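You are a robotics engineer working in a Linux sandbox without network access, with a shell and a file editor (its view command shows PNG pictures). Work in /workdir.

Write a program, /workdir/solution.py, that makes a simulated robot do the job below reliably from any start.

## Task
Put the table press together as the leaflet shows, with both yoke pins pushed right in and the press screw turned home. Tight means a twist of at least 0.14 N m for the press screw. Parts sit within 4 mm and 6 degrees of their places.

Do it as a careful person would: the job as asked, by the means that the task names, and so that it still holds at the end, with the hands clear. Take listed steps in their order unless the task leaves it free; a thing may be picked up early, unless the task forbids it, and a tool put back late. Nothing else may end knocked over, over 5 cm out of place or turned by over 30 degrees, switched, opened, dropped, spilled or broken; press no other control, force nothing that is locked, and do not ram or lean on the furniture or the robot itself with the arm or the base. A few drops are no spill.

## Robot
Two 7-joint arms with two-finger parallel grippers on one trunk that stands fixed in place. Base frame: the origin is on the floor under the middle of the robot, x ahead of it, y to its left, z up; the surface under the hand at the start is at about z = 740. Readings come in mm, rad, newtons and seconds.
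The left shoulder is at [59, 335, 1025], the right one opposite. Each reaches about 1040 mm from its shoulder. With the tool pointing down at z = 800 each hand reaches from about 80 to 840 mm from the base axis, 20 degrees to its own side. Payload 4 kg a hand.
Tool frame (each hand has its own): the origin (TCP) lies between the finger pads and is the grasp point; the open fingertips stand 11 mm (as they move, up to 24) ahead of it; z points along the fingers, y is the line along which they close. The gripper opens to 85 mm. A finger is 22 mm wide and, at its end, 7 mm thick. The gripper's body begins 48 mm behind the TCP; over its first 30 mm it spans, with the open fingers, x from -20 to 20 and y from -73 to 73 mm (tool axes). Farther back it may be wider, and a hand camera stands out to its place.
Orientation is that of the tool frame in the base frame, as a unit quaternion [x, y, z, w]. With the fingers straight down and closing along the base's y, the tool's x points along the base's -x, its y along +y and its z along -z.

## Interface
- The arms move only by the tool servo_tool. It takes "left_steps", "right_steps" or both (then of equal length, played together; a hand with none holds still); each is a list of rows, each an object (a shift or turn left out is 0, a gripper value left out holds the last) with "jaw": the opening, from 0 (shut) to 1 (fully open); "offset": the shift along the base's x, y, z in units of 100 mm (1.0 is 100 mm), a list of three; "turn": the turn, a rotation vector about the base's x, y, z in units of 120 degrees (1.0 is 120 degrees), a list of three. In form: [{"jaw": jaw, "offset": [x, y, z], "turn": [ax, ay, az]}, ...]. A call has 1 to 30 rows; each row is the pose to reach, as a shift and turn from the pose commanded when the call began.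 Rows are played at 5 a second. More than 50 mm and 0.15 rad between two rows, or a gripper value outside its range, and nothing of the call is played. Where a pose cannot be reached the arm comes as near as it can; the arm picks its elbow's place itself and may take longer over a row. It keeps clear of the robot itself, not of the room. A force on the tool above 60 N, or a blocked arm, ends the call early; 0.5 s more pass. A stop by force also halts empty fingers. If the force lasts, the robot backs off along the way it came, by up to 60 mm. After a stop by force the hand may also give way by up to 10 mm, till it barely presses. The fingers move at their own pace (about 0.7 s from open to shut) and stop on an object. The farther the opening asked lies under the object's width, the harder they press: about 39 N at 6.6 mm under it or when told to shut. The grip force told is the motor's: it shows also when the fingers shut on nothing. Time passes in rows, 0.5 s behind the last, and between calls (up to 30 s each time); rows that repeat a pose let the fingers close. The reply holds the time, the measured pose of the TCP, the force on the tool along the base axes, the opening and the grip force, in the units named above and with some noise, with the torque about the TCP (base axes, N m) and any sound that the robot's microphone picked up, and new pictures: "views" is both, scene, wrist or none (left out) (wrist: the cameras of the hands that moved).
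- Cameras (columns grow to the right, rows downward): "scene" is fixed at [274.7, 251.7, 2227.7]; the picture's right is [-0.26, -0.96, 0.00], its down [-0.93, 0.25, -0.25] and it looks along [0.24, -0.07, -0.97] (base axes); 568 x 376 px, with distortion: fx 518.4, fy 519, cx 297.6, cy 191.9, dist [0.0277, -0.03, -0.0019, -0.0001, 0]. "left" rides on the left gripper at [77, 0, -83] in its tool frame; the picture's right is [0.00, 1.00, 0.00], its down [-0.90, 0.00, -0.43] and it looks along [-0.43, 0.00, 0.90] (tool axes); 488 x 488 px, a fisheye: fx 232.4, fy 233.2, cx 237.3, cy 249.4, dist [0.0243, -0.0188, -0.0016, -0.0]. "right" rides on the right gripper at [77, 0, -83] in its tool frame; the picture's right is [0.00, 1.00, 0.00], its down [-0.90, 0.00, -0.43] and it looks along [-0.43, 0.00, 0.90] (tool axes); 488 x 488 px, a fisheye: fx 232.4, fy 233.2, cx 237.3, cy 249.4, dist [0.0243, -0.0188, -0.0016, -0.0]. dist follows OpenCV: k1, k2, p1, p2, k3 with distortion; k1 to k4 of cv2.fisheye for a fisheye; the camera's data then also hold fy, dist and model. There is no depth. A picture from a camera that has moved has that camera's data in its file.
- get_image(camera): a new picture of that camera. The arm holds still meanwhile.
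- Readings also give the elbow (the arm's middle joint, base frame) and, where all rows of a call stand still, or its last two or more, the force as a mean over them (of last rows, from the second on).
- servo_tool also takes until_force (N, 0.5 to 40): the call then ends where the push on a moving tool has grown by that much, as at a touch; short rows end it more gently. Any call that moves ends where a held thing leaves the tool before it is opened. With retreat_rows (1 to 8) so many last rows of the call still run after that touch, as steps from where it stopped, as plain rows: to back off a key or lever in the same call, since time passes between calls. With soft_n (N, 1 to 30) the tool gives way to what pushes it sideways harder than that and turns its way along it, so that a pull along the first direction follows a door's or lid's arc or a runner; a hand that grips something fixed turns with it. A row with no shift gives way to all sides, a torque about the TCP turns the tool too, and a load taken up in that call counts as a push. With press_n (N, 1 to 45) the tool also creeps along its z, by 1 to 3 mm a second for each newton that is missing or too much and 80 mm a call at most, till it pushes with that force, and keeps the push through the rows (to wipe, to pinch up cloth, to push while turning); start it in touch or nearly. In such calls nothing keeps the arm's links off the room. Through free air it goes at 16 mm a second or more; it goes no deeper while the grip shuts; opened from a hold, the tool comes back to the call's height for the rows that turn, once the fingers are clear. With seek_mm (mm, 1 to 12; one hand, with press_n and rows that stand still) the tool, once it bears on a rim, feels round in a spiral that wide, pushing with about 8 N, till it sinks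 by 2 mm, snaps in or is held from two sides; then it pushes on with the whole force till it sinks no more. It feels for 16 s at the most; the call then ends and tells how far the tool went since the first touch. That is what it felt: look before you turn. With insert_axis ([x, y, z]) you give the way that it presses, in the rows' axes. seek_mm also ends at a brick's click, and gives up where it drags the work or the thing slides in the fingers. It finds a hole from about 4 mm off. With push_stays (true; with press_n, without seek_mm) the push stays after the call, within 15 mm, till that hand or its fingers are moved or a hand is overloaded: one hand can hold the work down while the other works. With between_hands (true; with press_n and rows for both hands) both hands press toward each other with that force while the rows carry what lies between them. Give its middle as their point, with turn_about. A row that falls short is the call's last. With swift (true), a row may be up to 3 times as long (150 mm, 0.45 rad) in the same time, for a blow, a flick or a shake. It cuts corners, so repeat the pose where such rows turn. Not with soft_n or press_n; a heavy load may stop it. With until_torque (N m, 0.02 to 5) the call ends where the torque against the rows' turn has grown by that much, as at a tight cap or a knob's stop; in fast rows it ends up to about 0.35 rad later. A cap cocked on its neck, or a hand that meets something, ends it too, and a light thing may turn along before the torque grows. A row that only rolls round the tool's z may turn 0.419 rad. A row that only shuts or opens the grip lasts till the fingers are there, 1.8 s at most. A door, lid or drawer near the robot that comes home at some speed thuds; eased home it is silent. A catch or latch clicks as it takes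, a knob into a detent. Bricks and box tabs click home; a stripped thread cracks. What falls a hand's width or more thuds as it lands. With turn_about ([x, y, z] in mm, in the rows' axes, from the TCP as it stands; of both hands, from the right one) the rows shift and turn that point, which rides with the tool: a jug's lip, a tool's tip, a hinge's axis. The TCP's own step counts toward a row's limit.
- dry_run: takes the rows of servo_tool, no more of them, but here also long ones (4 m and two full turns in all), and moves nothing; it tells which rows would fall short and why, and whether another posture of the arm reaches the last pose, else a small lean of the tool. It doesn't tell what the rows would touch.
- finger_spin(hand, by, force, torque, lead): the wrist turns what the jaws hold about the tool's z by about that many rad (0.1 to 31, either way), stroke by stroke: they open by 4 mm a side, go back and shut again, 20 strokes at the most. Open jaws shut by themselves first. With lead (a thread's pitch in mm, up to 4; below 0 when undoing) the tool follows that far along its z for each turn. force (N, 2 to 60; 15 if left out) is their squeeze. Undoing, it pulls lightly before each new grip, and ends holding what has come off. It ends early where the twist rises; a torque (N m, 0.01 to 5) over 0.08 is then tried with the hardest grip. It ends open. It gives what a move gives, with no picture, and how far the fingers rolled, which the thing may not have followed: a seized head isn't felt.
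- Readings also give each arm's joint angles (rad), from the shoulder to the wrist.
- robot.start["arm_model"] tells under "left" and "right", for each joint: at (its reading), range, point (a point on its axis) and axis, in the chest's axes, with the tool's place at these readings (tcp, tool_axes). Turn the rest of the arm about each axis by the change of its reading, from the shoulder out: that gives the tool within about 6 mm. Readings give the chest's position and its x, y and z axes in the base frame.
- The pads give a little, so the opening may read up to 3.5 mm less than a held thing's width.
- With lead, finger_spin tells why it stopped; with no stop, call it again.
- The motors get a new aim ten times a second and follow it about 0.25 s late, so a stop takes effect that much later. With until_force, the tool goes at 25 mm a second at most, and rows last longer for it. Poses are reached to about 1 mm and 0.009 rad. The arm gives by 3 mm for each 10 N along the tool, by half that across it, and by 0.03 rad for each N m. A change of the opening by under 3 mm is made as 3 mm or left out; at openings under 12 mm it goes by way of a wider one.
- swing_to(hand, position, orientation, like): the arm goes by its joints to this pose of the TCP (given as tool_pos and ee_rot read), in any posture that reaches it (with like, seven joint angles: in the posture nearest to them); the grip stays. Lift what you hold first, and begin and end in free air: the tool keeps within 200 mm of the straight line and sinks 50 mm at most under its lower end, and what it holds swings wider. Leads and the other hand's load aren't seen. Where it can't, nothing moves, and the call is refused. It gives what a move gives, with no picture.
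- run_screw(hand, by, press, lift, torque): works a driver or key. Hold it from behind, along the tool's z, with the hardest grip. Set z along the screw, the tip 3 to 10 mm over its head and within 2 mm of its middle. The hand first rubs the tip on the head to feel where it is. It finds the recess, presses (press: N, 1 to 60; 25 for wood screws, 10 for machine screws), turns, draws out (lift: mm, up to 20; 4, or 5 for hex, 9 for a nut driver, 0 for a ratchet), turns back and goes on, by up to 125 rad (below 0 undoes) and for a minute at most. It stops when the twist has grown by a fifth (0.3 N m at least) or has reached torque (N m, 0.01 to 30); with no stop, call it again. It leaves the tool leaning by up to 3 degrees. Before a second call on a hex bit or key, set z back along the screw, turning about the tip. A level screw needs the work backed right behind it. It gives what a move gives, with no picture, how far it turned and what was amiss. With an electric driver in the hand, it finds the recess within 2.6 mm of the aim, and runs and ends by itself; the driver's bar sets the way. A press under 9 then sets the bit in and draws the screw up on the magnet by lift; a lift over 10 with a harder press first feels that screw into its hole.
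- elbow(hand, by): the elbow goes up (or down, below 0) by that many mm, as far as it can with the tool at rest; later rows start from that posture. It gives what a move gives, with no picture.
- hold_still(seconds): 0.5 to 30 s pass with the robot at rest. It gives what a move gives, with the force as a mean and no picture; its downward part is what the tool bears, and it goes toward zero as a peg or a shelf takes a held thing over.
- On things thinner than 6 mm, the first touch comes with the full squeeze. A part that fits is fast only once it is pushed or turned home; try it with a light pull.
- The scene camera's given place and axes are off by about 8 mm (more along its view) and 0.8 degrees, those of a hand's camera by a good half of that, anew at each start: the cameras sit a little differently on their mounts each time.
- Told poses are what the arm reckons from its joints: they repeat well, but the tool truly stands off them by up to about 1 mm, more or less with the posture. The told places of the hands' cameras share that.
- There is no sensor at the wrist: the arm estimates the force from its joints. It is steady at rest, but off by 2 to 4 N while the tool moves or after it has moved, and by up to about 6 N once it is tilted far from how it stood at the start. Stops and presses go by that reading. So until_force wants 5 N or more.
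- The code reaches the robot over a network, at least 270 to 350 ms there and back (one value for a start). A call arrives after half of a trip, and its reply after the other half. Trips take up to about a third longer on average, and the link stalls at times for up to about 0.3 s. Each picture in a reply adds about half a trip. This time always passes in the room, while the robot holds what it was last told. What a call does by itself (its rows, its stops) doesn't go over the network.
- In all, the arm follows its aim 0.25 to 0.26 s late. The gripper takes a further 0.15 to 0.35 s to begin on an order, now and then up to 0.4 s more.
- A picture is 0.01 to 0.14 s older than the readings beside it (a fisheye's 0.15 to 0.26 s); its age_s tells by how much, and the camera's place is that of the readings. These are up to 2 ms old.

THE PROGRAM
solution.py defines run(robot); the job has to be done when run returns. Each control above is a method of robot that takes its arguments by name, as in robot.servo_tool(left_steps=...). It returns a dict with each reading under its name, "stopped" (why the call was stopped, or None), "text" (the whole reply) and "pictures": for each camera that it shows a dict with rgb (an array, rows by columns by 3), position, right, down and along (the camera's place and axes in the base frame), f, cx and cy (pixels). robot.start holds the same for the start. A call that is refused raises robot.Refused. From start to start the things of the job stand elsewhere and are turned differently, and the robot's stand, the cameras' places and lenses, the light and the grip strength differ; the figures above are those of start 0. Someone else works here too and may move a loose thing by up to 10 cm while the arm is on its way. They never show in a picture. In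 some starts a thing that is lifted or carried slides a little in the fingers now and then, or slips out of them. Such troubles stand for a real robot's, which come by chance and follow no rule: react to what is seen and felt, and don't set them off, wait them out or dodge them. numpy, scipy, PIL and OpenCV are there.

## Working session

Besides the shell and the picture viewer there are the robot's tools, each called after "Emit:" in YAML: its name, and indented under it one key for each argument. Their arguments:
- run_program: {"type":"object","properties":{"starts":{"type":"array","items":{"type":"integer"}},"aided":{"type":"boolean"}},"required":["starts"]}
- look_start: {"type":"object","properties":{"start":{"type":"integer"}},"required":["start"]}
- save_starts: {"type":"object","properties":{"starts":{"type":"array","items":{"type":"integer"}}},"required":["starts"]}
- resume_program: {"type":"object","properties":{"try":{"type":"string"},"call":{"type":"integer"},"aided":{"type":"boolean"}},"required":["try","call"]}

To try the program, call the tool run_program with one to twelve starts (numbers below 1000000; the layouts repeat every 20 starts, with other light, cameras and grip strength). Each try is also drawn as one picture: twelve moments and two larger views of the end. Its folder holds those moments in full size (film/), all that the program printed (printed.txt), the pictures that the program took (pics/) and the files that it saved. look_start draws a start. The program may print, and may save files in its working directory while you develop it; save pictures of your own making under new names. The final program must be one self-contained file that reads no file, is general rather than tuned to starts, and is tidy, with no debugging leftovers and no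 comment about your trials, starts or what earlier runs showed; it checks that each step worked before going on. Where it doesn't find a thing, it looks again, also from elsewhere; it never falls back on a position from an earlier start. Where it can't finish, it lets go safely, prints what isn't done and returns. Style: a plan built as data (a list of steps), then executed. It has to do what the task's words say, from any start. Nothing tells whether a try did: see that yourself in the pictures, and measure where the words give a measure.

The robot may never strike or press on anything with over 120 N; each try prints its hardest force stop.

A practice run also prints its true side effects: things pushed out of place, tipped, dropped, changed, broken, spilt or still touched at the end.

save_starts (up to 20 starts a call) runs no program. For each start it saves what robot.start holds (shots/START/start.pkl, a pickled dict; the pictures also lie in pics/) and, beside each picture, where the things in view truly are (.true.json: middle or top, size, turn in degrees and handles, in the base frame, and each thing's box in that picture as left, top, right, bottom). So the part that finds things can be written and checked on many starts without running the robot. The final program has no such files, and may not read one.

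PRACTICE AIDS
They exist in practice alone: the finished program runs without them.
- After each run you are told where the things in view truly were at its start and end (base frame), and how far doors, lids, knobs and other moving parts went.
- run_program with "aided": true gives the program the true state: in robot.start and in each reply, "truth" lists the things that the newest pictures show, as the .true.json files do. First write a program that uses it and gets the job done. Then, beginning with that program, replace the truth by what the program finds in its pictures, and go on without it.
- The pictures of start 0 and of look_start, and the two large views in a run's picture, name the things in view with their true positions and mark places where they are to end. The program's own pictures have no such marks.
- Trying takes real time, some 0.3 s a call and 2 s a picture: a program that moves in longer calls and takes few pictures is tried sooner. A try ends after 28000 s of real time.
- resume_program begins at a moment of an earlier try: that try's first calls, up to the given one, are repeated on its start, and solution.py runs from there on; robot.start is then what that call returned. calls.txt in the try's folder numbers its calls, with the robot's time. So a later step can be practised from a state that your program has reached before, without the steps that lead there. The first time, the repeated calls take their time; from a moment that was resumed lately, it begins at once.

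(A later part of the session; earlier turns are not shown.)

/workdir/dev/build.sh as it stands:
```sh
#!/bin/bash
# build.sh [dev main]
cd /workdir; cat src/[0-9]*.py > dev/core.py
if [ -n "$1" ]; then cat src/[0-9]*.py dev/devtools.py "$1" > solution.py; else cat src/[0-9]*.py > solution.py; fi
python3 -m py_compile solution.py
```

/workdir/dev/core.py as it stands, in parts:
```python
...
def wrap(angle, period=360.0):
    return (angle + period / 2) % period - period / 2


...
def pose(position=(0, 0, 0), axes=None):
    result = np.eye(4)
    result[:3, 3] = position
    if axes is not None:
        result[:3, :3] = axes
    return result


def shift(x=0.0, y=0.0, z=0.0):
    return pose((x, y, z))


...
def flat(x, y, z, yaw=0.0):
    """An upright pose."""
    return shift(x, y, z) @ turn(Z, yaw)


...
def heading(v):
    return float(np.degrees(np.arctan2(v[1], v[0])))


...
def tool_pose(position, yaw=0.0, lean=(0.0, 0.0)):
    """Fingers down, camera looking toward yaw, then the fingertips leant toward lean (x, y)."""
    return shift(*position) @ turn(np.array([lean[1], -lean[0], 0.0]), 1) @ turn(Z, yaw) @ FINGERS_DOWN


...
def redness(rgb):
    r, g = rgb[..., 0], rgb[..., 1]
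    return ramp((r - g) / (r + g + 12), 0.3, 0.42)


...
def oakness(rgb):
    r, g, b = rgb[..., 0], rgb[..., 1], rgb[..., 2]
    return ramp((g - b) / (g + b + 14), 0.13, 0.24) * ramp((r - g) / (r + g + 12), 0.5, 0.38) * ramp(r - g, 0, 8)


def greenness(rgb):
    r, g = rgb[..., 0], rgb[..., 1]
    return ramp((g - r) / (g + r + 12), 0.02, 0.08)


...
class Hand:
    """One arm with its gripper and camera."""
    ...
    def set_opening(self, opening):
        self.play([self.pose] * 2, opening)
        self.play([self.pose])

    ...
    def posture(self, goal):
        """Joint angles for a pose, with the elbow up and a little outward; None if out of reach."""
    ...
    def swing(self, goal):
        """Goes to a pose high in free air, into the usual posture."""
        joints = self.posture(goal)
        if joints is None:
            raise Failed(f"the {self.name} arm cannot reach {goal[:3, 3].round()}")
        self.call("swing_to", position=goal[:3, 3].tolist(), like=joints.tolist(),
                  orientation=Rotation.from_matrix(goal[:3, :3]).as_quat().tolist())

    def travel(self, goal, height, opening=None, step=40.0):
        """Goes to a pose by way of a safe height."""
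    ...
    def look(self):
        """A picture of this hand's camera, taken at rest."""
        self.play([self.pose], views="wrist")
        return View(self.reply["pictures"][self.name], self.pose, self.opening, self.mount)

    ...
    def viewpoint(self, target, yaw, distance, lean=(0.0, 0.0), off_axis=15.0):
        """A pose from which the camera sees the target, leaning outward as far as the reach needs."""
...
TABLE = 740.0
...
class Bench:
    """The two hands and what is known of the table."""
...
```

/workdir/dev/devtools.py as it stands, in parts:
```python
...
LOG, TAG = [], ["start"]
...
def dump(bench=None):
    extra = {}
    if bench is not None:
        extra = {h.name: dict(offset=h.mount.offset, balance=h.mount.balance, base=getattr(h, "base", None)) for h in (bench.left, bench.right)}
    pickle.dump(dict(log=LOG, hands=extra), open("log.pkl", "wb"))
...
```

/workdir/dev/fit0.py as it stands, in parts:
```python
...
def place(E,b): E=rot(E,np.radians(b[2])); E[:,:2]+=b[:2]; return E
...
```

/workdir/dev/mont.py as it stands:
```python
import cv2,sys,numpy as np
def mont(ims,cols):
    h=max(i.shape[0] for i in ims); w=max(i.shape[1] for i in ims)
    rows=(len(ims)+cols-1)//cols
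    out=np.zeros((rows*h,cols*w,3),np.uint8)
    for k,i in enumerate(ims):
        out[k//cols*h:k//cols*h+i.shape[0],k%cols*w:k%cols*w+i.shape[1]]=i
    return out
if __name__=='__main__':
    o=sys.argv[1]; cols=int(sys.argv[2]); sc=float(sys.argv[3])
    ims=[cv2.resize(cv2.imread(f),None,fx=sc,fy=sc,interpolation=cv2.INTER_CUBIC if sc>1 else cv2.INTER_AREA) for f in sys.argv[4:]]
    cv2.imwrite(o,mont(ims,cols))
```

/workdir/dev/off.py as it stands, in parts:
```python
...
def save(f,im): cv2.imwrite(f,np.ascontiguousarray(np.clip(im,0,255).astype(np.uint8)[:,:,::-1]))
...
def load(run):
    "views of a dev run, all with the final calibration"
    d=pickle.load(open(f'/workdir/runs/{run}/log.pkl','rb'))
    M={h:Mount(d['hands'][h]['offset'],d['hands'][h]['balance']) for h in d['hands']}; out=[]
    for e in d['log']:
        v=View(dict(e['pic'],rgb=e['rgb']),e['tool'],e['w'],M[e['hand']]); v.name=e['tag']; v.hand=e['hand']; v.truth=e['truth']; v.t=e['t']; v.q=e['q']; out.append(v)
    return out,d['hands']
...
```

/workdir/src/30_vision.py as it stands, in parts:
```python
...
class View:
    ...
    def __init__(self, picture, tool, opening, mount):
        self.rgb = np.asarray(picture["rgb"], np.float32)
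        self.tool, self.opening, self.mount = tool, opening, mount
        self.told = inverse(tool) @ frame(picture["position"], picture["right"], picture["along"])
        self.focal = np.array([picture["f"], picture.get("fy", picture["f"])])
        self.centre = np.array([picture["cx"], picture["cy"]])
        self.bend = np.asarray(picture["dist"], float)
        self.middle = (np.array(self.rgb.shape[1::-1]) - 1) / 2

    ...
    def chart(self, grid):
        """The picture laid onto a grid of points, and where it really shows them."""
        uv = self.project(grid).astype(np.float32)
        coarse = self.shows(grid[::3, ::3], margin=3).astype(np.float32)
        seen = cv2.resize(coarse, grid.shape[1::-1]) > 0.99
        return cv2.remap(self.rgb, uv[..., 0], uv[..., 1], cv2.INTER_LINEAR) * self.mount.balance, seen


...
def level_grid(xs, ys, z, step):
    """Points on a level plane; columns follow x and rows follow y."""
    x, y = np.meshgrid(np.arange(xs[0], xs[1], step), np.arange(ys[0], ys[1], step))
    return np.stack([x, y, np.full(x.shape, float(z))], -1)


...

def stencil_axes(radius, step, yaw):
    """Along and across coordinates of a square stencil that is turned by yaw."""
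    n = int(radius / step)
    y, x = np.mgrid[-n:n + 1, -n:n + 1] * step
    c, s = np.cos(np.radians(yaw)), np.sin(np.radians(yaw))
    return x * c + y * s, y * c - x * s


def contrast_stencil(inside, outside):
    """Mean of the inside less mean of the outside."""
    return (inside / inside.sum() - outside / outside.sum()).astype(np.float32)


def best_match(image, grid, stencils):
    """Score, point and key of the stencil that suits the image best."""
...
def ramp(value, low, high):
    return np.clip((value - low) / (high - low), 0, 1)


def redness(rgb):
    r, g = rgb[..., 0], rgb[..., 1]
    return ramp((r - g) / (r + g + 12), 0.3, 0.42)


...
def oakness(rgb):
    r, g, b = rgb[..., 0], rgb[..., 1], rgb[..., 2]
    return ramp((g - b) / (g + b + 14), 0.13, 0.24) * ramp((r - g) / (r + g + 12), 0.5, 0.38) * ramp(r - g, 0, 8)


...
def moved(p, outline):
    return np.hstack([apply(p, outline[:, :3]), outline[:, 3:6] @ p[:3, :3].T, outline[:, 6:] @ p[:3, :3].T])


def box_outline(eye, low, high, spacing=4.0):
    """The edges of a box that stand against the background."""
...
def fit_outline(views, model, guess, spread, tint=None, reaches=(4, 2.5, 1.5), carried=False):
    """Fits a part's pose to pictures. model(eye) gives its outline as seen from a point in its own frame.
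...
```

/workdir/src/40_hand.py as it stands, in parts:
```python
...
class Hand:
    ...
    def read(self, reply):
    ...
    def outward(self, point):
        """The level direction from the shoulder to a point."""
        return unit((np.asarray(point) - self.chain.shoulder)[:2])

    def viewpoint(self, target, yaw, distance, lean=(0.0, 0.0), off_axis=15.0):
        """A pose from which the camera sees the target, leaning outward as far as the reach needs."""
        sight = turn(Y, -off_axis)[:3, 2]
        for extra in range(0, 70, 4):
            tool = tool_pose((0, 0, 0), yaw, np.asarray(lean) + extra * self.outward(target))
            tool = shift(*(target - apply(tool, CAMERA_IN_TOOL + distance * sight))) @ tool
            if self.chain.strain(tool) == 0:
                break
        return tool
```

Emit:
run_program:
  starts: [31,32,33,34,35,36,37,38,39]

```text
start 31: the program ran to its end; ended at 97 s after 40 calls; force stops 0; side effects: none; picture: runs/009_start31/film.png
truly, at the start (base frame, mm): oak stave middle [392.0, 360.0, 796.0], turned -88.0 degrees; oak stave middle [434.0, 362.0, 796.0], turned -88.0 degrees; oak stave middle [476.0, 364.0, 796.0], turned -88.0 degrees; oak stave middle [518.0, 365.0, 796.0], turned -88.0 degrees; oak stave middle [560.0, 367.0, 796.0], turned -88.0 degrees; oak stave middle [602.0, 368.0, 796.0], turned -88.0 degrees; oak stave middle [375.0, -33.0, 796.0], turned -89.0 degrees; oak stave middle [417.0, -32.0, 796.0], turned -89.0 degrees; oak stave middle [459.0, -31.0, 796.0], turned -89.0 degrees; oak stave middle [501.0, -30.0, 796.0], turned -89.0 degrees; oak stave middle [543.0, -29.0, 796.0], turned -89.0 degrees; oak stave middle [585.0, -28.0, 796.0], turned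 -89.0 degrees; yoke pin middle [478.0, -119.0, 758.0], turned -103.0 degrees; yoke pin middle [468.0, -161.0, 758.0], turned -103.0 degrees; top hoop middle [435.0, 551.0, 749.0], turned -73.0 degrees; pressing plate middle [621.0, 537.0, 787.0], turned 158.0 degrees
truly, at the end (base frame, mm): oak stave middle [392.0, 360.0, 796.0], turned -88.0 degrees; oak stave middle [434.0, 362.0, 796.0], turned -88.0 degrees; oak stave middle [476.0, 364.0, 796.0], turned -88.0 degrees; oak stave middle [518.0, 365.0, 796.0], turned -88.0 degrees; oak stave middle [560.0, 367.0, 796.0], turned -88.0 degrees; oak stave middle [602.0, 368.0, 796.0], turned -88.0 degrees; oak stave middle [375.0, -33.0, 796.0], turned -89.0 degrees; oak stave middle [417.0, -32.0, 796.0], turned -89.0 degrees; oak stave middle [459.0, -31.0, 796.0], turned -89.0 degrees; oak stave middle [501.0, -30.0, 796.0], turned -89.0 degrees; oak stave middle [543.0, -29.0, 796.0], turned -89.0 degrees; oak stave middle [585.0, -28.0, 796.0], turned -89.0 degrees; yoke pin middle [478.0, -119.0, 758.0], turned -103.0 degrees; yoke pin middle [468.0, -161.0, 758.0], turned -103.0 degrees; top hoop middle [435.0, 551.0, 749.0], turned -73.0 degrees; pressing plate middle [621.0, 537.0, 787.0], turned 158.0 degrees

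start 32: the program ran to its end; ended at 98 s after 40 calls; force stops 0; side effects: none; picture: runs/009_start32/film.png
truly, at the start (base frame, mm): oak stave middle [471.0, 295.0, 796.0], turned -76.0 degrees; oak stave middle [511.0, 305.0, 796.0], turned -76.0 degrees; oak stave middle [552.0, 316.0, 796.0], turned -76.0 degrees; oak stave middle [593.0, 326.0, 796.0], turned -76.0 degrees; oak stave middle [633.0, 336.0, 796.0], turned -76.0 degrees; oak stave middle [674.0, 347.0, 796.0], turned -76.0 degrees; oak stave middle [467.0, -135.0, 796.0], turned -84.0 degrees; oak stave middle [509.0, -131.0, 796.0], turned -84.0 degrees; oak stave middle [551.0, -126.0, 796.0], turned -84.0 degrees; oak stave middle [593.0, -122.0, 796.0], turned -84.0 degrees; oak stave middle [635.0, -118.0, 796.0], turned -84.0 degrees; oak stave middle [676.0, -114.0, 796.0], turned -84.0 degrees; yoke pin middle [555.0, -232.0, 758.0], turned -100.0 degrees; yoke pin middle [547.0, -276.0, 758.0], turned -100.0 degrees; top hoop middle [506.0, 542.0, 749.0], turned -118.0 degrees; pressing plate middle [724.0, 478.0, 787.0], turned 18.0 degrees
truly, at the end (base frame, mm): oak stave middle [471.0, 295.0, 796.0], turned -76.0 degrees; oak stave middle [511.0, 305.0, 796.0], turned -76.0 degrees; oak stave middle [552.0, 316.0, 796.0], turned -76.0 degrees; oak stave middle [593.0, 326.0, 796.0], turned -76.0 degrees; oak stave middle [633.0, 336.0, 796.0], turned -76.0 degrees; oak stave middle [674.0, 347.0, 796.0], turned -76.0 degrees; oak stave middle [467.0, -135.0, 796.0], turned -84.0 degrees; oak stave middle [509.0, -131.0, 796.0], turned -84.0 degrees; oak stave middle [551.0, -126.0, 796.0], turned -84.0 degrees; oak stave middle [593.0,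 -122.0, 796.0], turned -84.0 degrees; oak stave middle [635.0, -118.0, 796.0], turned -84.0 degrees; oak stave middle [676.0, -114.0, 796.0], turned -84.0 degrees; yoke pin middle [555.0, -232.0, 758.0], turned -100.0 degrees; yoke pin middle [547.0, -276.0, 758.0], turned -100.0 degrees; top hoop middle [506.0, 542.0, 749.0], turned -118.0 degrees; pressing plate middle [724.0, 478.0, 787.0], turned 18.0 degrees

start 33: the program ran to its end; ended at 23 s after 9 calls; force stops 0; side effects: none; picture: runs/009_start33/film.png
truly, at the start (base frame, mm): oak stave middle [351.0, 382.0, 796.0], turned -94.0 degrees; oak stave middle [392.0, 379.0, 796.0], turned -94.0 degrees; oak stave middle [434.0, 376.0, 796.0], turned -94.0 degrees; oak stave middle [476.0, 373.0, 796.0], turned -94.0 degrees; oak stave middle [518.0, 369.0, 796.0], turned -94.0 degrees; oak stave middle [560.0, 366.0, 796.0], turned -94.0 degrees; oak stave middle [264.0, -16.0, 796.0], turned -90.0 degrees; oak stave middle [306.0, -16.0, 796.0], turned -90.0 degrees; oak stave middle [348.0, -16.0, 796.0], turned -90.0 degrees; oak stave middle [390.0, -17.0, 796.0], turned -90.0 degrees; oak stave middle [432.0, -17.0, 796.0], turned -90.0 degrees; oak stave middle [474.0, -18.0, 796.0], turned -90.0 degrees; yoke pin middle [337.0, -84.0, 758.0], turned -85.0 degrees; yoke pin middle [340.0, -128.0, 758.0], turned -85.0 degrees; top hoop middle [314.0, 600.0, 749.0], turned 1.0 degrees; pressing plate middle [476.0, 512.0, 787.0], turned 8.0 degrees
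truly, at the end (base frame, mm): oak stave middle [351.0, 382.0, 796.0], turned -94.0 degrees; oak stave middle [392.0, 379.0, 796.0], turned -94.0 degrees; oak stave middle [434.0, 376.0, 796.0], turned -94.0 degrees; oak stave middle [476.0, 373.0, 796.0], turned -94.0 degrees; oak stave middle [518.0, 369.0, 796.0], turned -94.0 degrees; oak stave middle [560.0, 366.0, 796.0], turned -94.0 degrees; oak stave middle [264.0, -16.0, 796.0], turned -90.0 degrees; oak stave middle [306.0, -16.0, 796.0], turned -90.0 degrees; oak stave middle [348.0, -16.0, 796.0], turned -90.0 degrees; oak stave middle [390.0, -17.0, 796.0], turned -90.0 degrees; oak stave middle [432.0, -17.0, 796.0], turned -90.0 degrees; oak stave middle [474.0, -18.0, 796.0], turned -90.0 degrees; yoke pin middle [337.0, -84.0, 758.0], turned -85.0 degrees; yoke pin middle [340.0, -128.0, 758.0], turned -85.0 degrees; top hoop middle [314.0, 600.0, 749.0], turned 1.0 degrees; pressing plate middle [476.0, 512.0, 787.0], turned 8.0 degrees
Traceback (most recent call last):
  File "solution.py", line 846, in run
    find_base(bench)
    ~~~~~~~~~^^^^^^^
  File "solution.py", line 803, in find_base
    views += bench.views(hand, [hand.viewpoint(near, hand.side * yaw, distance, lean)], 0)
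             ~~~~~~~~~~~^^^^^^^^^^^^^^^^^^^^^^^^^^^^^^^^^^^^^^^^^^^^^^^^^^^^^^^^^^^^^^^^^^
  File "solution.py", line 783, in views
    hand.travel(station, height)
    ~~~~~~~~~~~^^^^^^^^^^^^^^^^^
  File "solution.py", line 630, in travel
    self.swing(raised(goal, height + 50) if self.posture(raised(goal, height + 50)) is not None
    ~~~~~~~~~~^^^^^^^^^^^^^^^^^^^^^^^^^^^^^^^^^^^^^^^^^^^^^^^^^^^^^^^^^^^^^^^^^^^^^^^^^^^^^^^^^
  File "solution.py", line 620, in swing
    raise Failed(f"the {self.name} arm cannot reach {goal[:3, 3].round()}")
<run_path>.Failed: the left arm cannot reach [284. 227. 828.]

start 34: the program ran to its end; ended at 97 s after 40 calls; force stops 0; side effects: none; picture: runs/009_start34/film.png
truly, at the start (base frame, mm): oak stave middle [593.0, 258.0, 796.0], turned -88.0 degrees; oak stave middle [635.0, 260.0, 796.0], turned -88.0 degrees; oak stave middle [677.0, 262.0, 796.0], turned -88.0 degrees; oak stave middle [719.0, 263.0, 796.0], turned -88.0 degrees; oak stave middle [761.0, 265.0, 796.0], turned -88.0 degrees; oak stave middle [803.0, 267.0, 796.0], turned -88.0 degrees; oak stave middle [467.0, -163.0, 796.0], turned -86.0 degrees; oak stave middle [509.0, -161.0, 796.0], turned -86.0 degrees; oak stave middle [551.0, -158.0, 796.0], turned -86.0 degrees; oak stave middle [593.0, -155.0, 796.0], turned -86.0 degrees; oak stave middle [635.0, -152.0, 796.0], turned -86.0 degrees; oak stave middle [677.0, -149.0, 796.0], turned -86.0 degrees; yoke pin middle [567.0, -230.0, 758.0], turned -89.0 degrees; yoke pin middle [568.0, -274.0, 758.0], turned -89.0 degrees; top hoop middle [531.0, 496.0, 749.0], turned 155.0 degrees; pressing plate middle [733.0, 438.0, 787.0], turned 76.0 degrees
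truly, at the end (base frame, mm): oak stave middle [593.0, 258.0, 796.0], turned -88.0 degrees; oak stave middle [635.0, 260.0, 796.0], turned -88.0 degrees; oak stave middle [677.0, 262.0, 796.0], turned -88.0 degrees; oak stave middle [719.0, 263.0, 796.0], turned -88.0 degrees; oak stave middle [761.0, 265.0, 796.0], turned -88.0 degrees; oak stave middle [803.0, 267.0, 796.0], turned -88.0 degrees; oak stave middle [467.0, -163.0, 796.0], turned -86.0 degrees; oak stave middle [509.0, -161.0, 796.0], turned -86.0 degrees; oak stave middle [551.0, -158.0, 796.0], turned -86.0 degrees; oak stave middle [593.0, -155.0, 796.0], turned -86.0 degrees; oak stave middle [635.0, -152.0, 796.0], turned -86.0 degrees; oak stave middle [677.0, -149.0, 796.0], turned -86.0 degrees; yoke pin middle [567.0, -230.0, 758.0], turned -89.0 degrees; yoke pin middle [568.0, -274.0, 758.0], turned -89.0 degrees; top hoop middle [531.0, 496.0, 749.0], turned 155.0 degrees; pressing plate middle [733.0, 438.0, 787.0], turned 76.0 degrees

start 35: the program ran to its end; ended at 93 s after 40 calls; force stops 0; side effects: none; picture: runs/009_start35/film.png
truly, at the start (base frame, mm): oak stave middle [422.0, 358.0, 796.0], turned -80.0 degrees; oak stave middle [464.0, 365.0, 796.0], turned -80.0 degrees; oak stave middle [505.0, 372.0, 796.0], turned -80.0 degrees; oak stave middle [546.0, 379.0, 796.0], turned -80.0 degrees; oak stave middle [588.0, 386.0, 796.0], turned -80.0 degrees; oak stave middle [629.0, 393.0, 796.0], turned -80.0 degrees; oak stave middle [419.0, -67.0, 796.0], turned -92.0 degrees; oak stave middle [461.0, -69.0, 796.0], turned -92.0 degrees; oak stave middle [503.0, -70.0, 796.0], turned -92.0 degrees; oak stave middle [545.0, -72.0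, 796.0], turned -92.0 degrees; oak stave middle [587.0, -73.0, 796.0], turned -92.0 degrees; oak stave middle [629.0, -75.0, 796.0], turned -92.0 degrees; yoke pin middle [500.0, -178.0, 758.0], turned -59.0 degrees; yoke pin middle [523.0, -215.0, 758.0], turned -59.0 degrees; top hoop middle [639.0, 581.0, 749.0], turned -35.0 degrees; pressing plate middle [715.0, 115.0, 787.0], turned 157.0 degrees
truly, at the end (base frame, mm): oak stave middle [422.0, 358.0, 796.0], turned -80.0 degrees; oak stave middle [464.0, 365.0, 796.0], turned -80.0 degrees; oak stave middle [505.0, 372.0, 796.0], turned -80.0 degrees; oak stave middle [546.0, 379.0, 796.0], turned -80.0 degrees; oak stave middle [588.0, 386.0, 796.0], turned -80.0 degrees; oak stave middle [629.0, 393.0, 796.0], turned -80.0 degrees; oak stave middle [419.0, -67.0, 796.0], turned -92.0 degrees; oak stave middle [461.0, -69.0, 796.0], turned -92.0 degrees; oak stave middle [503.0, -70.0, 796.0], turned -92.0 degrees; oak stave middle [545.0, -72.0, 796.0], turned -92.0 degrees; oak stave middle [587.0, -73.0, 796.0], turned -92.0 degrees; oak stave middle [629.0, -75.0, 796.0], turned -92.0 degrees; yoke pin middle [500.0, -178.0, 758.0], turned -59.0 degrees; yoke pin middle [523.0, -215.0, 758.0], turned -59.0 degrees; top hoop middle [639.0, 581.0, 749.0], turned -35.0 degrees; pressing plate middle [715.0, 115.0, 787.0], turned 157.0 degrees

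start 36: the program ran to its end; ended at 98 s after 40 calls; force stops 0; side effects: none; picture: runs/009_start36/film.png
truly, at the start (base frame, mm): oak stave middle [372.0, 328.0, 796.0], turned -95.0 degrees; oak stave middle [414.0, 325.0, 796.0], turned -95.0 degrees; oak stave middle [455.0, 321.0, 796.0], turned -95.0 degrees; oak stave middle [497.0, 318.0, 796.0], turned -95.0 degrees; oak stave middle [539.0, 314.0, 796.0], turned -95.0 degrees; oak stave middle [581.0, 311.0, 796.0], turned -95.0 degrees; oak stave middle [451.0, -95.0, 796.0], turned -70.0 degrees; oak stave middle [490.0, -80.0, 796.0], turned -70.0 degrees; oak stave middle [530.0, -66.0, 796.0], turned -70.0 degrees; oak stave middle [569.0, -51.0, 796.0], turned -70.0 degrees; oak stave middle [608.0, -37.0, 796.0], turned -70.0 degrees; oak stave middle [648.0, -22.0, 796.0], turned -70.0 degrees; yoke pin middle [444.0, -177.0, 758.0], turned -107.0 degrees; yoke pin middle [431.0, -219.0, 758.0], turned -107.0 degrees; top hoop middle [453.0, 580.0, 749.0], turned 9.0 degrees; pressing plate middle [626.0, 450.0, 787.0], turned -104.0 degrees
truly, at the end (base frame, mm): oak stave middle [372.0, 328.0, 796.0], turned -95.0 degrees; oak stave middle [414.0, 325.0, 796.0], turned -95.0 degrees; oak stave middle [455.0, 321.0, 796.0], turned -95.0 degrees; oak stave middle [497.0, 318.0, 796.0], turned -95.0 degrees; oak stave middle [539.0, 314.0, 796.0], turned -95.0 degrees; oak stave middle [581.0, 311.0, 796.0], turned -95.0 degrees; oak stave middle [451.0, -95.0, 796.0], turned -70.0 degrees; oak stave middle [490.0, -80.0, 796.0], turned -70.0 degrees; oak stave middle [530.0, -66.0, 796.0], turned -70.0 degrees; oak stave middle [569.0, -51.0, 796.0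], turned -70.0 degrees; oak stave middle [608.0, -37.0, 796.0], turned -70.0 degrees; oak stave middle [648.0, -22.0, 796.0], turned -70.0 degrees; yoke pin middle [444.0, -177.0, 758.0], turned -107.0 degrees; yoke pin middle [431.0, -219.0, 758.0], turned -107.0 degrees; top hoop middle [453.0, 580.0, 749.0], turned 9.0 degrees; pressing plate middle [626.0, 450.0, 787.0], turned -104.0 degrees

start 37: the program ran to its end; ended at 103 s after 40 calls; force stops 0; side effects: none; picture: runs/009_start37/film.png
truly, at the start (base frame, mm): oak stave middle [342.0, 271.0, 796.0], turned -95.0 degrees; oak stave middle [384.0, 267.0, 796.0], turned -95.0 degrees; oak stave middle [425.0, 264.0, 796.0], turned -95.0 degrees; oak stave middle [467.0, 261.0, 796.0], turned -95.0 degrees; oak stave middle [509.0, 257.0, 796.0], turned -95.0 degrees; oak stave middle [551.0, 254.0, 796.0], turned -95.0 degrees; oak stave middle [323.0, -141.0, 796.0], turned -90.0 degrees; oak stave middle [365.0, -141.0, 796.0], turned -90.0 degrees; oak stave middle [407.0, -141.0, 796.0], turned -90.0 degrees; oak stave middle [449.0, -141.0, 796.0], turned -90.0 degrees; oak stave middle [491.0, -140.0, 796.0], turned -90.0 degrees; oak stave middle [533.0, -140.0, 796.0], turned -90.0 degrees; yoke pin middle [421.0, -224.0, 758.0], turned -100.0 degrees; yoke pin middle [414.0, -268.0, 758.0], turned -100.0 degrees; top hoop middle [399.0, 478.0, 749.0], turned -179.0 degrees; pressing plate middle [579.0, 476.0, 787.0], turned -2.0 degrees
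truly, at the end (base frame, mm): oak stave middle [342.0, 271.0, 796.0], turned -95.0 degrees; oak stave middle [384.0, 267.0, 796.0], turned -95.0 degrees; oak stave middle [425.0, 264.0, 796.0], turned -95.0 degrees; oak stave middle [467.0, 261.0, 796.0], turned -95.0 degrees; oak stave middle [509.0, 257.0, 796.0], turned -95.0 degrees; oak stave middle [551.0, 254.0, 796.0], turned -95.0 degrees; oak stave middle [323.0, -141.0, 796.0], turned -90.0 degrees; oak stave middle [365.0, -141.0, 796.0], turned -90.0 degrees; oak stave middle [407.0, -141.0, 796.0], turned -90.0 degrees; oak stave middle [449.0, -141.0, 796.0], turned -90.0 degrees; oak stave middle [491.0, -140.0, 796.0], turned -90.0 degrees; oak stave middle [533.0, -140.0, 796.0], turned -90.0 degrees; yoke pin middle [421.0, -224.0, 758.0], turned -100.0 degrees; yoke pin middle [414.0, -268.0, 758.0], turned -100.0 degrees; top hoop middle [399.0, 478.0, 749.0], turned -179.0 degrees; pressing plate middle [579.0, 476.0, 787.0], turned -2.0 degrees

start 38: the program ran to its end; ended at 99 s after 40 calls; force stops 0; side effects: none; picture: runs/009_start38/film.png
truly, at the start (base frame, mm): oak stave middle [345.0, 395.0, 796.0], turned -99.0 degrees; oak stave middle [386.0, 389.0, 796.0], turned -99.0 degrees; oak stave middle [428.0, 382.0, 796.0], turned -99.0 degrees; oak stave middle [469.0, 375.0, 796.0], turned -99.0 degrees; oak stave middle [511.0, 369.0, 796.0], turned -99.0 degrees; oak stave middle [552.0, 362.0, 796.0], turned -99.0 degrees; oak stave middle [329.0, -66.0, 796.0], turned -91.0 degrees; oak stave middle [371.0, -67.0, 796.0], turned -91.0 degrees; oak stave middle [413.0, -68.0, 796.0], turned -91.0 degrees; oak stave middle [455.0, -69.0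, 796.0], turned -91.0 degrees; oak stave middle [497.0, -70.0, 796.0], turned -91.0 degrees; oak stave middle [539.0, -71.0, 796.0], turned -91.0 degrees; yoke pin middle [415.0, -203.0, 758.0], turned -113.0 degrees; yoke pin middle [398.0, -244.0, 758.0], turned -113.0 degrees; top hoop middle [463.0, 568.0, 749.0], turned -25.0 degrees; pressing plate middle [577.0, 159.0, 787.0], turned 79.0 degrees
truly, at the end (base frame, mm): oak stave middle [345.0, 395.0, 796.0], turned -99.0 degrees; oak stave middle [386.0, 389.0, 796.0], turned -99.0 degrees; oak stave middle [428.0, 382.0, 796.0], turned -99.0 degrees; oak stave middle [469.0, 375.0, 796.0], turned -99.0 degrees; oak stave middle [511.0, 369.0, 796.0], turned -99.0 degrees; oak stave middle [552.0, 362.0, 796.0], turned -99.0 degrees; oak stave middle [329.0, -66.0, 796.0], turned -91.0 degrees; oak stave middle [371.0, -67.0, 796.0], turned -91.0 degrees; oak stave middle [413.0, -68.0, 796.0], turned -91.0 degrees; oak stave middle [455.0, -69.0, 796.0], turned -91.0 degrees; oak stave middle [497.0, -70.0, 796.0], turned -91.0 degrees; oak stave middle [539.0, -71.0, 796.0], turned -91.0 degrees; yoke pin middle [415.0, -203.0, 758.0], turned -113.0 degrees; yoke pin middle [398.0, -244.0, 758.0], turned -113.0 degrees; top hoop middle [463.0, 568.0, 749.0], turned -25.0 degrees; pressing plate middle [577.0, 159.0, 787.0], turned 79.0 degrees

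start 39: the program ran to its end; ended at 94 s after 40 calls; force stops 0; side effects: none; picture: runs/009_start39/film.png
truly, at the start (base frame, mm): oak stave middle [426.0, 375.0, 796.0], turned -100.0 degrees; oak stave middle [467.0, 368.0, 796.0], turned -100.0 degrees; oak stave middle [509.0, 361.0, 796.0], turned -100.0 degrees; oak stave middle [550.0, 354.0, 796.0], turned -100.0 degrees; oak stave middle [592.0, 347.0, 796.0], turned -100.0 degrees; oak stave middle [633.0, 340.0, 796.0], turned -100.0 degrees; oak stave middle [369.0, -13.0, 796.0], turned -94.0 degrees; oak stave middle [411.0, -16.0, 796.0], turned -94.0 degrees; oak stave middle [453.0, -19.0, 796.0], turned -94.0 degrees; oak stave middle [494.0, -22.0, 796.0], turned -94.0 degrees; oak stave middle [536.0, -25.0, 796.0], turned -94.0 degrees; oak stave middle [578.0, -28.0, 796.0], turned -94.0 degrees; yoke pin middle [442.0, -121.0, 758.0], turned -99.0 degrees; yoke pin middle [435.0, -164.0, 758.0], turned -99.0 degrees; top hoop middle [409.0, 520.0, 749.0], turned 179.0 degrees; pressing plate middle [565.0, 485.0, 787.0], turned -173.0 degrees
truly, at the end (base frame, mm): oak stave middle [426.0, 375.0, 796.0], turned -100.0 degrees; oak stave middle [467.0, 368.0, 796.0], turned -100.0 degrees; oak stave middle [509.0, 361.0, 796.0], turned -100.0 degrees; oak stave middle [550.0, 354.0, 796.0], turned -100.0 degrees; oak stave middle [592.0, 347.0, 796.0], turned -100.0 degrees; oak stave middle [633.0, 340.0, 796.0], turned -100.0 degrees; oak stave middle [369.0, -13.0, 796.0], turned -94.0 degrees; oak stave middle [411.0, -16.0, 796.0], turned -94.0 degrees; oak stave middle [453.0, -19.0, 796.0], turned -94.0 degrees; oak stave middle [494.0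, -22.0, 796.0], turned -94.0 degrees; oak stave middle [536.0, -25.0, 796.0], turned -94.0 degrees; oak stave middle [578.0, -28.0, 796.0], turned -94.0 degrees; yoke pin middle [442.0, -121.0, 758.0], turned -99.0 degrees; yoke pin middle [435.0, -164.0, 758.0], turned -99.0 degrees; top hoop middle [409.0, 520.0, 749.0], turned 179.0 degrees; pressing plate middle [565.0, 485.0, 787.0], turned -173.0 degrees
```

```bash
cd /workdir; python3 - <<'E'
s=open('src/40_hand.py').read()
s=s.replace('''        for extra in range(0, 70, 4):
            tool = tool_pose((0, 0, 0), yaw, np.asarray(lean) + extra * self.outward(target))''','''        for extra in sorted(range(-40, 68, 4), key=abs):
            tool = tool_pose((0, 0, 0), yaw, np.asarray(lean) + extra * self.outward(target))''')
s=s.replace("leaning outward as far as the reach needs","leaning as far as the arm's reach needs")
open('src/40_hand.py','w').write(s)
E
cat >> dev/off.py <<'E'
import glob, json
SURVEYS={int(d.split('start')[1])%20:d.split('/')[-1] for d in sorted(glob.glob('/workdir/runs/00[789]_*')) if 'start33' not in d}
def truth(layout,name):
    d=json.load(open(f'/workdir/shots/{layout%20}/pics/000_scene.true.json'))
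    return [t for t in d['things'] if t['name']==name]
E
dev/build.sh; cat > /tmp/a.py <<'E'
import sys; sys.path.insert(0,'/workdir/dev')
from off import *
ims=[]
for L in (0,5,7,17):
    vs,H=load(SURVEYS[L])
    for v in (vs[9],vs[13]):
        rgb=v.rgb*v.mount.balance
        o=np.dstack([oakness(rgb),greenness(rgb),redness(rgb)])*255
        ims+= [rgb.clip(0,255).astype(np.uint8),o.astype(np.uint8)]
save('/workdir/v/a.png',mont(ims,4))
E
python3 /tmp/a.py
```

```text
(no output)
```

View /workdir/v/a.png

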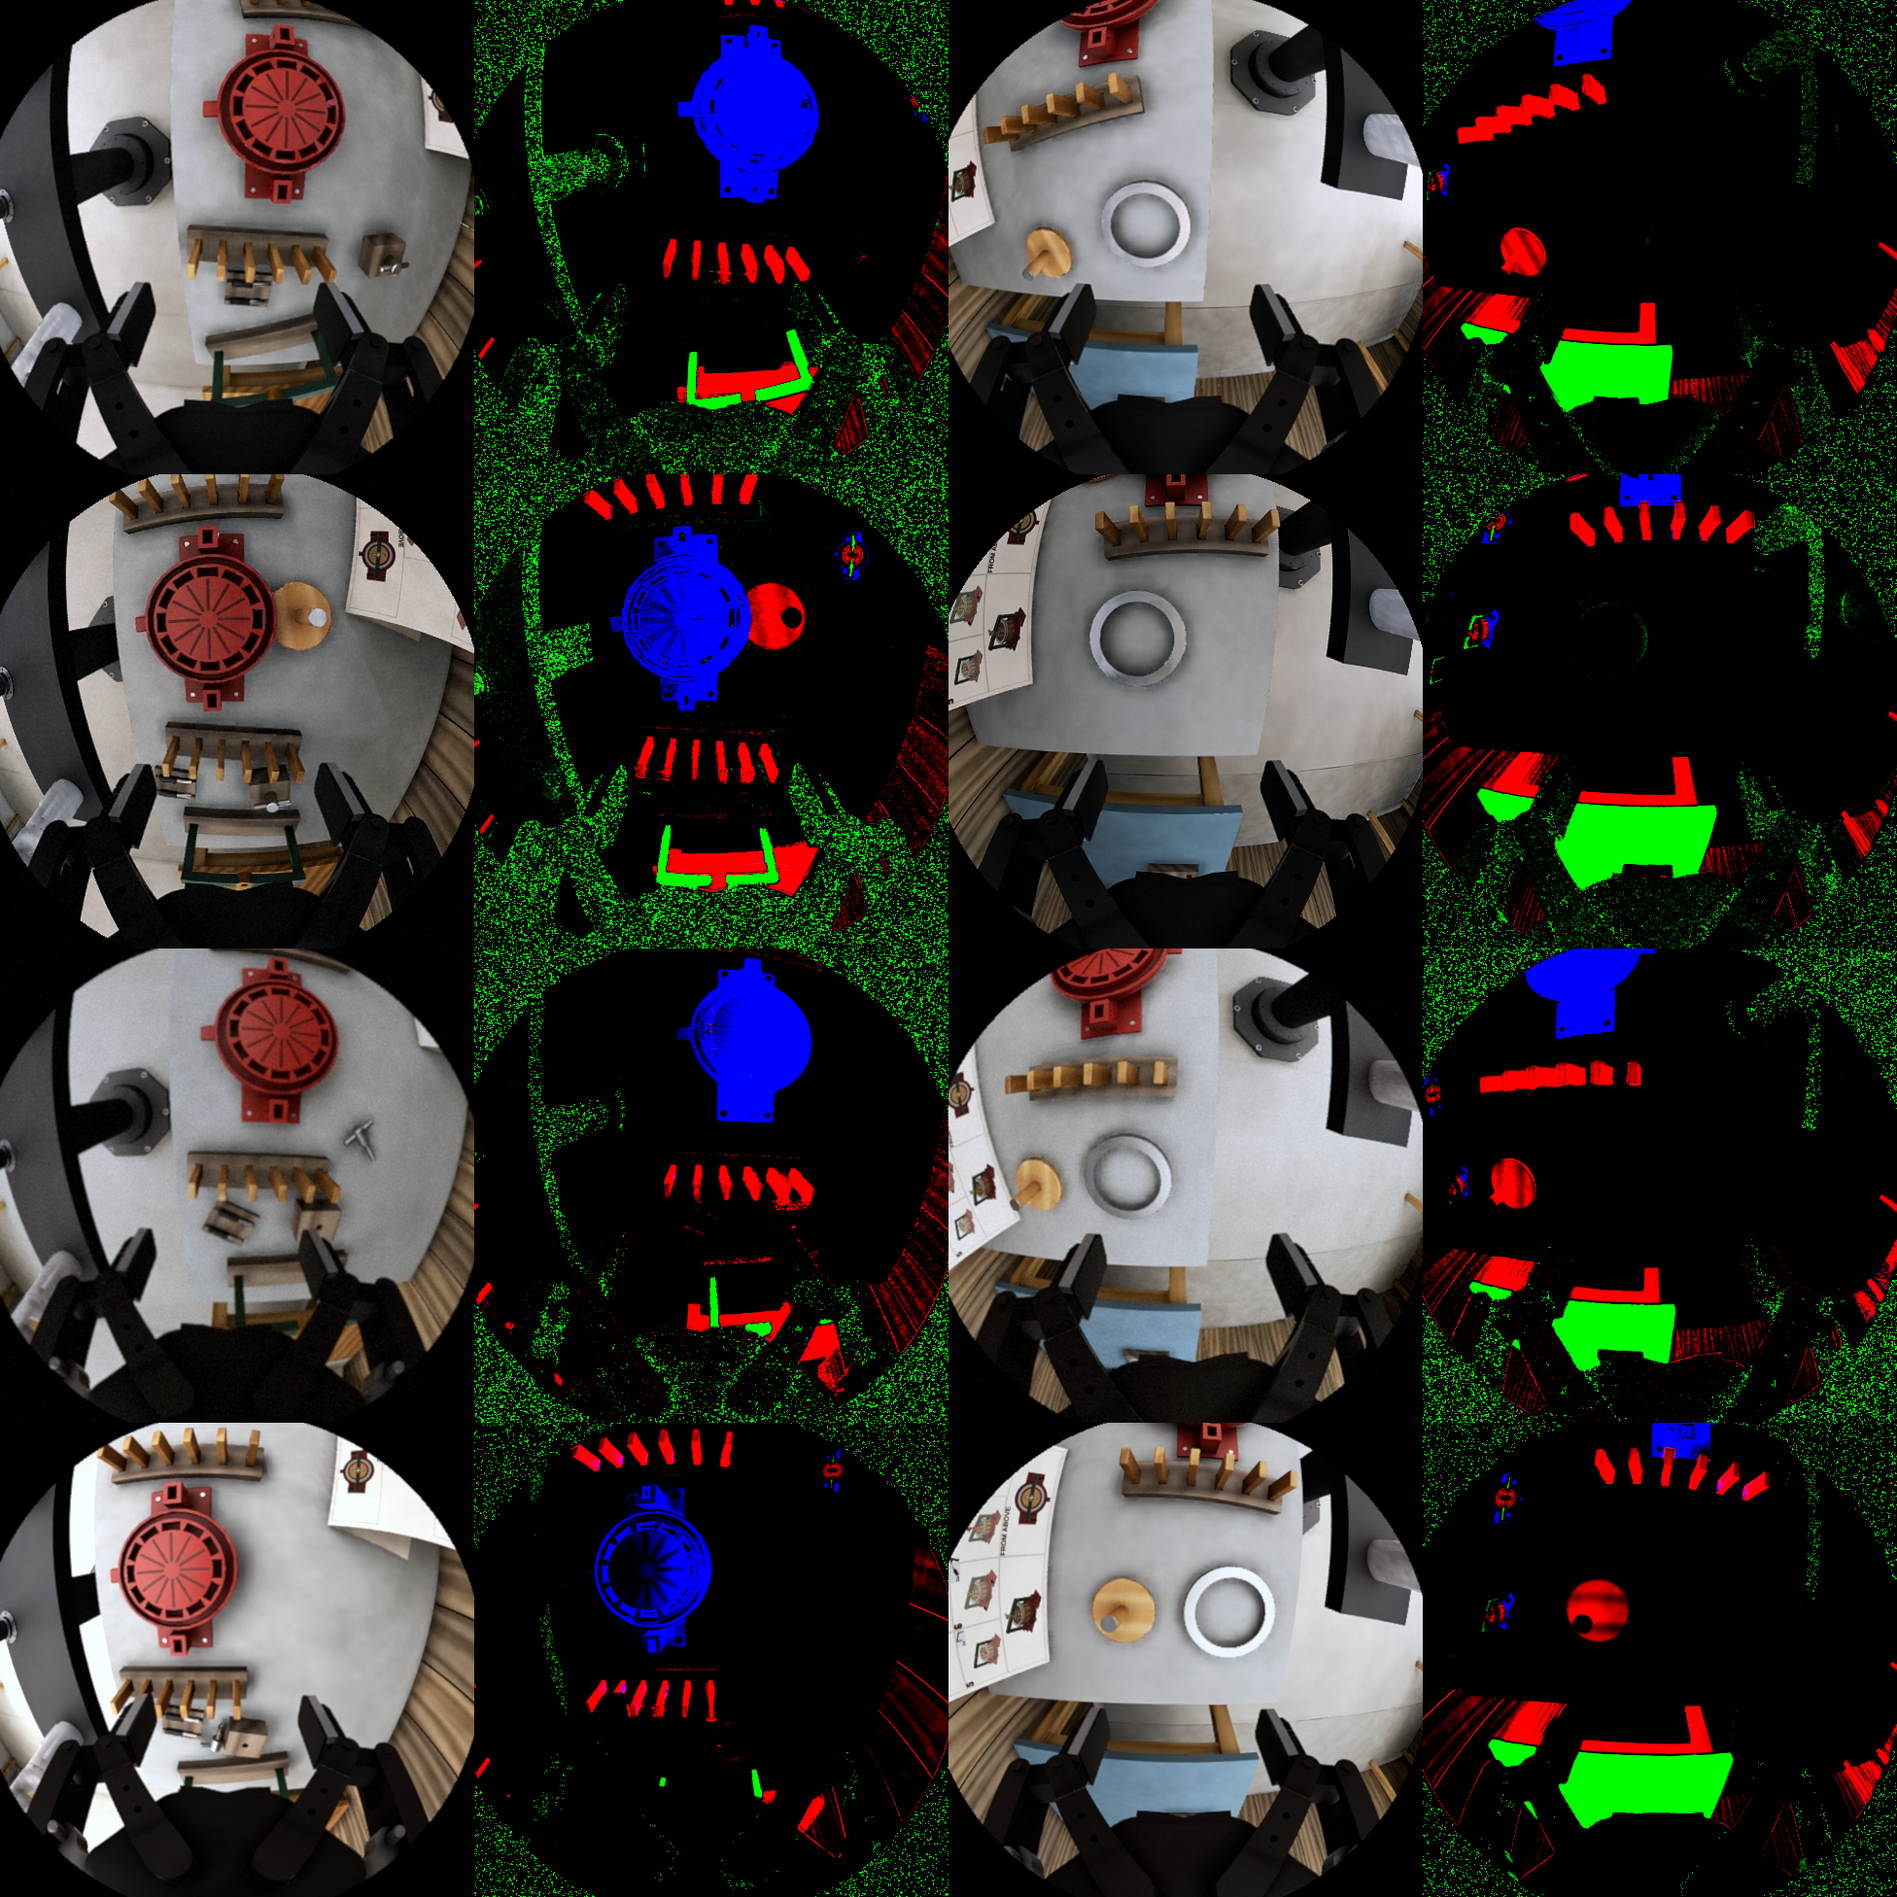

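```bash
cd /workdir; python3 - <<'E'
s=open('src/30_vision.py').read()
s=s.replace('''    r, g = rgb[..., 0], rgb[..., 1]
    return ramp((r - g) / (r + g + 12), 0.3, 0.42)
''','''    r, g, b = rgb[..., 0], rgb[..., 1], rgb[..., 2]
    return ramp((r - g) / (r + g + 12), 0.14, 0.22) * ramp((g - b) / (r - g + 1).clip(1), 0.45, 0.25)
''')
s=s.replace('''    r, g = rgb[..., 0], rgb[..., 1]
    return ramp((g - r) / (g + r + 12), 0.02, 0.08)
''','''    r, g, b = rgb[..., 0], rgb[..., 1], rgb[..., 2]
    return ramp((g - r) / (g + r + 24), 0.02, 0.07) * ramp((g - b) / (g + b + 24), -0.02, 0.01)
''')
s=s.replace('''        self.rgb = np.asarray(picture["rgb"], np.float32)
''','''        self.rgb = np.asarray(picture["rgb"], np.float32)
        self.smooth = cv2.GaussianBlur(self.rgb, (0, 0), 0.8)
''')
s=s.replace("return cv2.remap(self.rgb, uv","return cv2.remap(self.smooth, uv")
s=s.replace('''def stencil_axes(''','''def evidence(views, tint, grid, rises=(0.0,)):
    """How much of a tint all pictures show on a grid and at these heights above it."""
    total, count = np.zeros(grid.shape[:2], np.float32), np.zeros(grid.shape[:2], np.float32)
    for view, rise in itertools.product(views, rises):
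        rgb, seen = view.chart(grid + rise * Z)
        total += tint(rgb) * seen
        count += seen
    return total / (count + 0.3 * len(rises))


def stencil_axes(''')
open('src/30_vision.py','w').write(s)
E
cat > src/60_parts.py <<'E'


# ---------------------------------------------------------------- the loose parts

STAVE = (26.0, 11.0, 100.0)     # a stave's frame lies on its top, x along its width
RACK_PITCH = 42.0
RACK_STAVE_TOP = TABLE + 106.0


def stave_outline(eye, shown=60.0):
    edges = box_outline(eye, (-STAVE[0] / 2, -STAVE[1] / 2, -STAVE[2]), (STAVE[0] / 2, STAVE[1] / 2, 0))
    return edges[edges[:, 2] > -shown]


def rack_places():
    return [shift(y=RACK_PITCH * (k - 2.5)) for k in range(6)]


def rack_outline(eye):
    return np.vstack([moved(place, stave_outline(eye - place[:3, 3])) for place in rack_places()])


def find_rack(views, area):
    """The poses of a row of six standing staves."""
    grid = level_grid(*area, RACK_STAVE_TOP, 2.5)
    oak = evidence(views, oakness, grid, (-4, -25, -50))
    stencils = []
    for yaw in range(0, 180, 3):
        across, along = stencil_axes(135, 2.5, yaw)
        stave = (np.abs(wrap(along - RACK_PITCH / 2, RACK_PITCH)) < 5.5) & (np.abs(across) < 13) & (np.abs(along) < 120)
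        stencils.append((yaw, contrast_stencil(stave, (np.abs(along) < 130) & (np.abs(across) < 26) & ~stave)))
    score, point, yaw = best_match(oak, grid, stencils)
    fit = fit_outline(views, rack_outline, flat(*point, yaw), (4, 4, 1, 0, 0, 3), oakness)
    return score, fit
E
dev/build.sh; cat > /tmp/a.py <<'E'
import sys; sys.path.insert(0,'/workdir/dev')
from off import *
for L in sorted(SURVEYS):
    vs,H=load(SURVEYS[L]); T=truth(L,'oak stave')
    for h,t in (('left',T[:6]),('right',T[6:])):
        b=H[h]['base']; y=b[1,3]
        area=((220,900),(y+100,y+400) if h=='left' else (y-400,y-100))
        t0=time.time()
        sc,f=find_rack([v for v in vs if v.hand==h],area)
        c=np.mean([x['centre'] for x in t],0)
        print(L,h,round(sc,2),round(f.share,2),f.count,f.pose[:3,3]-c-[0,0,50],round(wrap(heading(f.pose[:3,0])-t[0]['yaw'],180),1),round(time.time()-t0,1))
E
python3 /tmp/a.py
```

```text
0 left 0.46 0.65 950 [ 0.86 -0.34 -1.25] -0.3 0.6
0 right 0.52 0.59 802 [ 2.44 -1.42 -1.45] 1.4 0.5
1 left 0.54 0.73 1083 [ 1.35  0.52 -1.2 ] -0.5 0.5
1 right 0.56 0.65 919 [ 0.2   0.37 -1.3 ] 0.5 0.5
2 left 0.51 0.59 986 [-0.93  1.43 -1.36] 0.9 0.6
2 right 0.51 0.76 1090 [ 0.53  0.69 -1.46] -0.1 0.5
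3 left 0.56 0.63 892 [-0.33  0.87 -1.57] 0.2 0.5
3 right 0.51 0.44 640 [-0.75 -0.63 -1.64] -1.3 0.5
4 left 0.5 0.75 1175 [-1.57  0.61 -1.34] -0.0 0.6
4 right 0.52 0.62 729 [-0.41 -0.51 -1.56] 0.6 0.5
5 left 0.52 0.67 1156 [-0.44 -0.31 -1.67] 0.5 0.6
5 right 0.53 0.69 1010 [-2.88  0.79 -1.23] 0.1 0.5
6 left 0.52 0.76 1140 [ 1.3   0.71 -1.11] -0.5 0.6
6 right 0.55 0.73 981 [-0.9  -0.05 -1.81] 0.2 0.5
7 left 0.52 0.73 1163 [ 1.54  0.53 -1.53] -0.1 0.5
7 right 0.46 0.55 754 [-1.17 -1.21 -1.64] -0.6 0.5
8 left 0.49 0.68 1063 [ 0.35  1.72 -1.56] 0.1 0.5
8 right 0.57 0.69 934 [ 0.1   1.51 -1.6 ] -0.2 0.5
9 left 0.49 0.75 1219 [ 0.32  0.23 -1.72] 0.1 0.6
9 right 0.52 0.53 814 [ 2.47  0.11 -1.23] 1.0 0.5
10 left 0.53 0.68 1006 [ 1.34 -0.85 -1.6 ] -0.3 0.5
10 right 0.52 0.72 1009 [ 0.18 -1.32 -1.66] 0.1 0.5
11 left 0.52 0.79 1392 [ 0.71 -0.46 -1.62] -0.3 0.5
11 right 0.52 0.53 770 [-1.16 -0.48 -1.56] 0.0 0.5
12 left 0.49 0.68 1109 [-0.68  0.21 -0.95] 0.7 0.5
12 right 0.54 0.71 1134 [ 0.06  1.27 -1.32] 0.1 0.5
14 left 0.46 0.54 753 [-0.42  0.71 -1.49] 0.8 0.5
14 right 0.56 0.73 951 [-0.27 -0.02 -1.45] 0.2 0.5
15 left 0.49 0.76 1167 [ 1.61  0.41 -1.43] -0.8 0.5
15 right 0.53 0.72 1088 [ 0.51 -0.18 -1.8 ] -0.3 0.5
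16 left 0.49 0.74 1250 [-0.98  0.89 -1.55] 0.5 0.6
16 right 0.53 0.66 1025 [-0.16 -0.72 -1.45] 0.4 0.5
17 left 0.52 0.68 1144 [-0.66 -1.02 -0.82] 0.1 0.6
17 right 0.47 0.66 854 [-1.07  0.35 -1.55] 0.4 0.6
18 left 0.53 0.75 1207 [ 0.81  0.73 -1.31] -0.5 0.6
18 right 0.5 0.69 988 [-0.96  0.86 -1.83] -0.4 0.5
19 left 0.48 0.61 1008 [ 1.21  1.1  -1.29] -0.1 0.5
19 right 0.51 0.67 931 [ 0.33 -0.53 -1.56] -0.1 0.5
```

```bash
cd /workdir; cat > dev/m_self.py <<'E'

def run(robot):
    bench = Bench(robot)
    try:
        L, R = bench.left, bench.right
        for hand in (L, R):
            hand.swing(tool_pose((330, hand.side * 440, 1100), hand.side * 45))
        L.travel(tool_pose((500, 150, 1050), 0), 0)
        tgt = np.array([470, 150, 1130])
        TAG[0] = "self"
        R.travel(R.viewpoint(tgt, -180, 280, (0, 80), 10), 0)
        for yaw, w in ((0, 85), (0, 12), (90, 12), (90, 40), (90, 85)):
            L.travel(tool_pose((500, 150, 1050), yaw), 0, opening=w)
            L.set_opening(w)
            R.look(); LOG[-1]["truth"] = (L.pose, L.opening)
    except Exception:
        traceback.print_exc()
    dump(bench)
E
dev/build.sh dev/m_self.py; cat > /tmp/a.py <<'E'
import sys; sys.path.insert(0,'/workdir/dev')
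from off import *
st=pickle.load(open('/workdir/shots/0/start.pkl','rb'))
class Rb: start=st
R=Hand(Rb,'right'); print(R.chain.low,R.chain.high)
g=R.viewpoint(np.array([470,150,1130]),-180,280,(0,80),10); print(g, R.posture(g))
E
python3 /tmp/a.py
```

```text
[-3.05 -2.2  -3.05  0.03 -3.05 -2.04 -3.05] [3.05 2.2  3.05 2.53 3.05 2.04 3.05]
[[   1.      0.     -0.    441.62]
 [   0.     -0.17    0.98  -39.82]
 [   0.     -0.98   -0.17 1163.47]
 [   0.      0.      0.      1.  ]] [-0.59  0.46 -0.76  1.91 -1.25  1.19  0.63]
```

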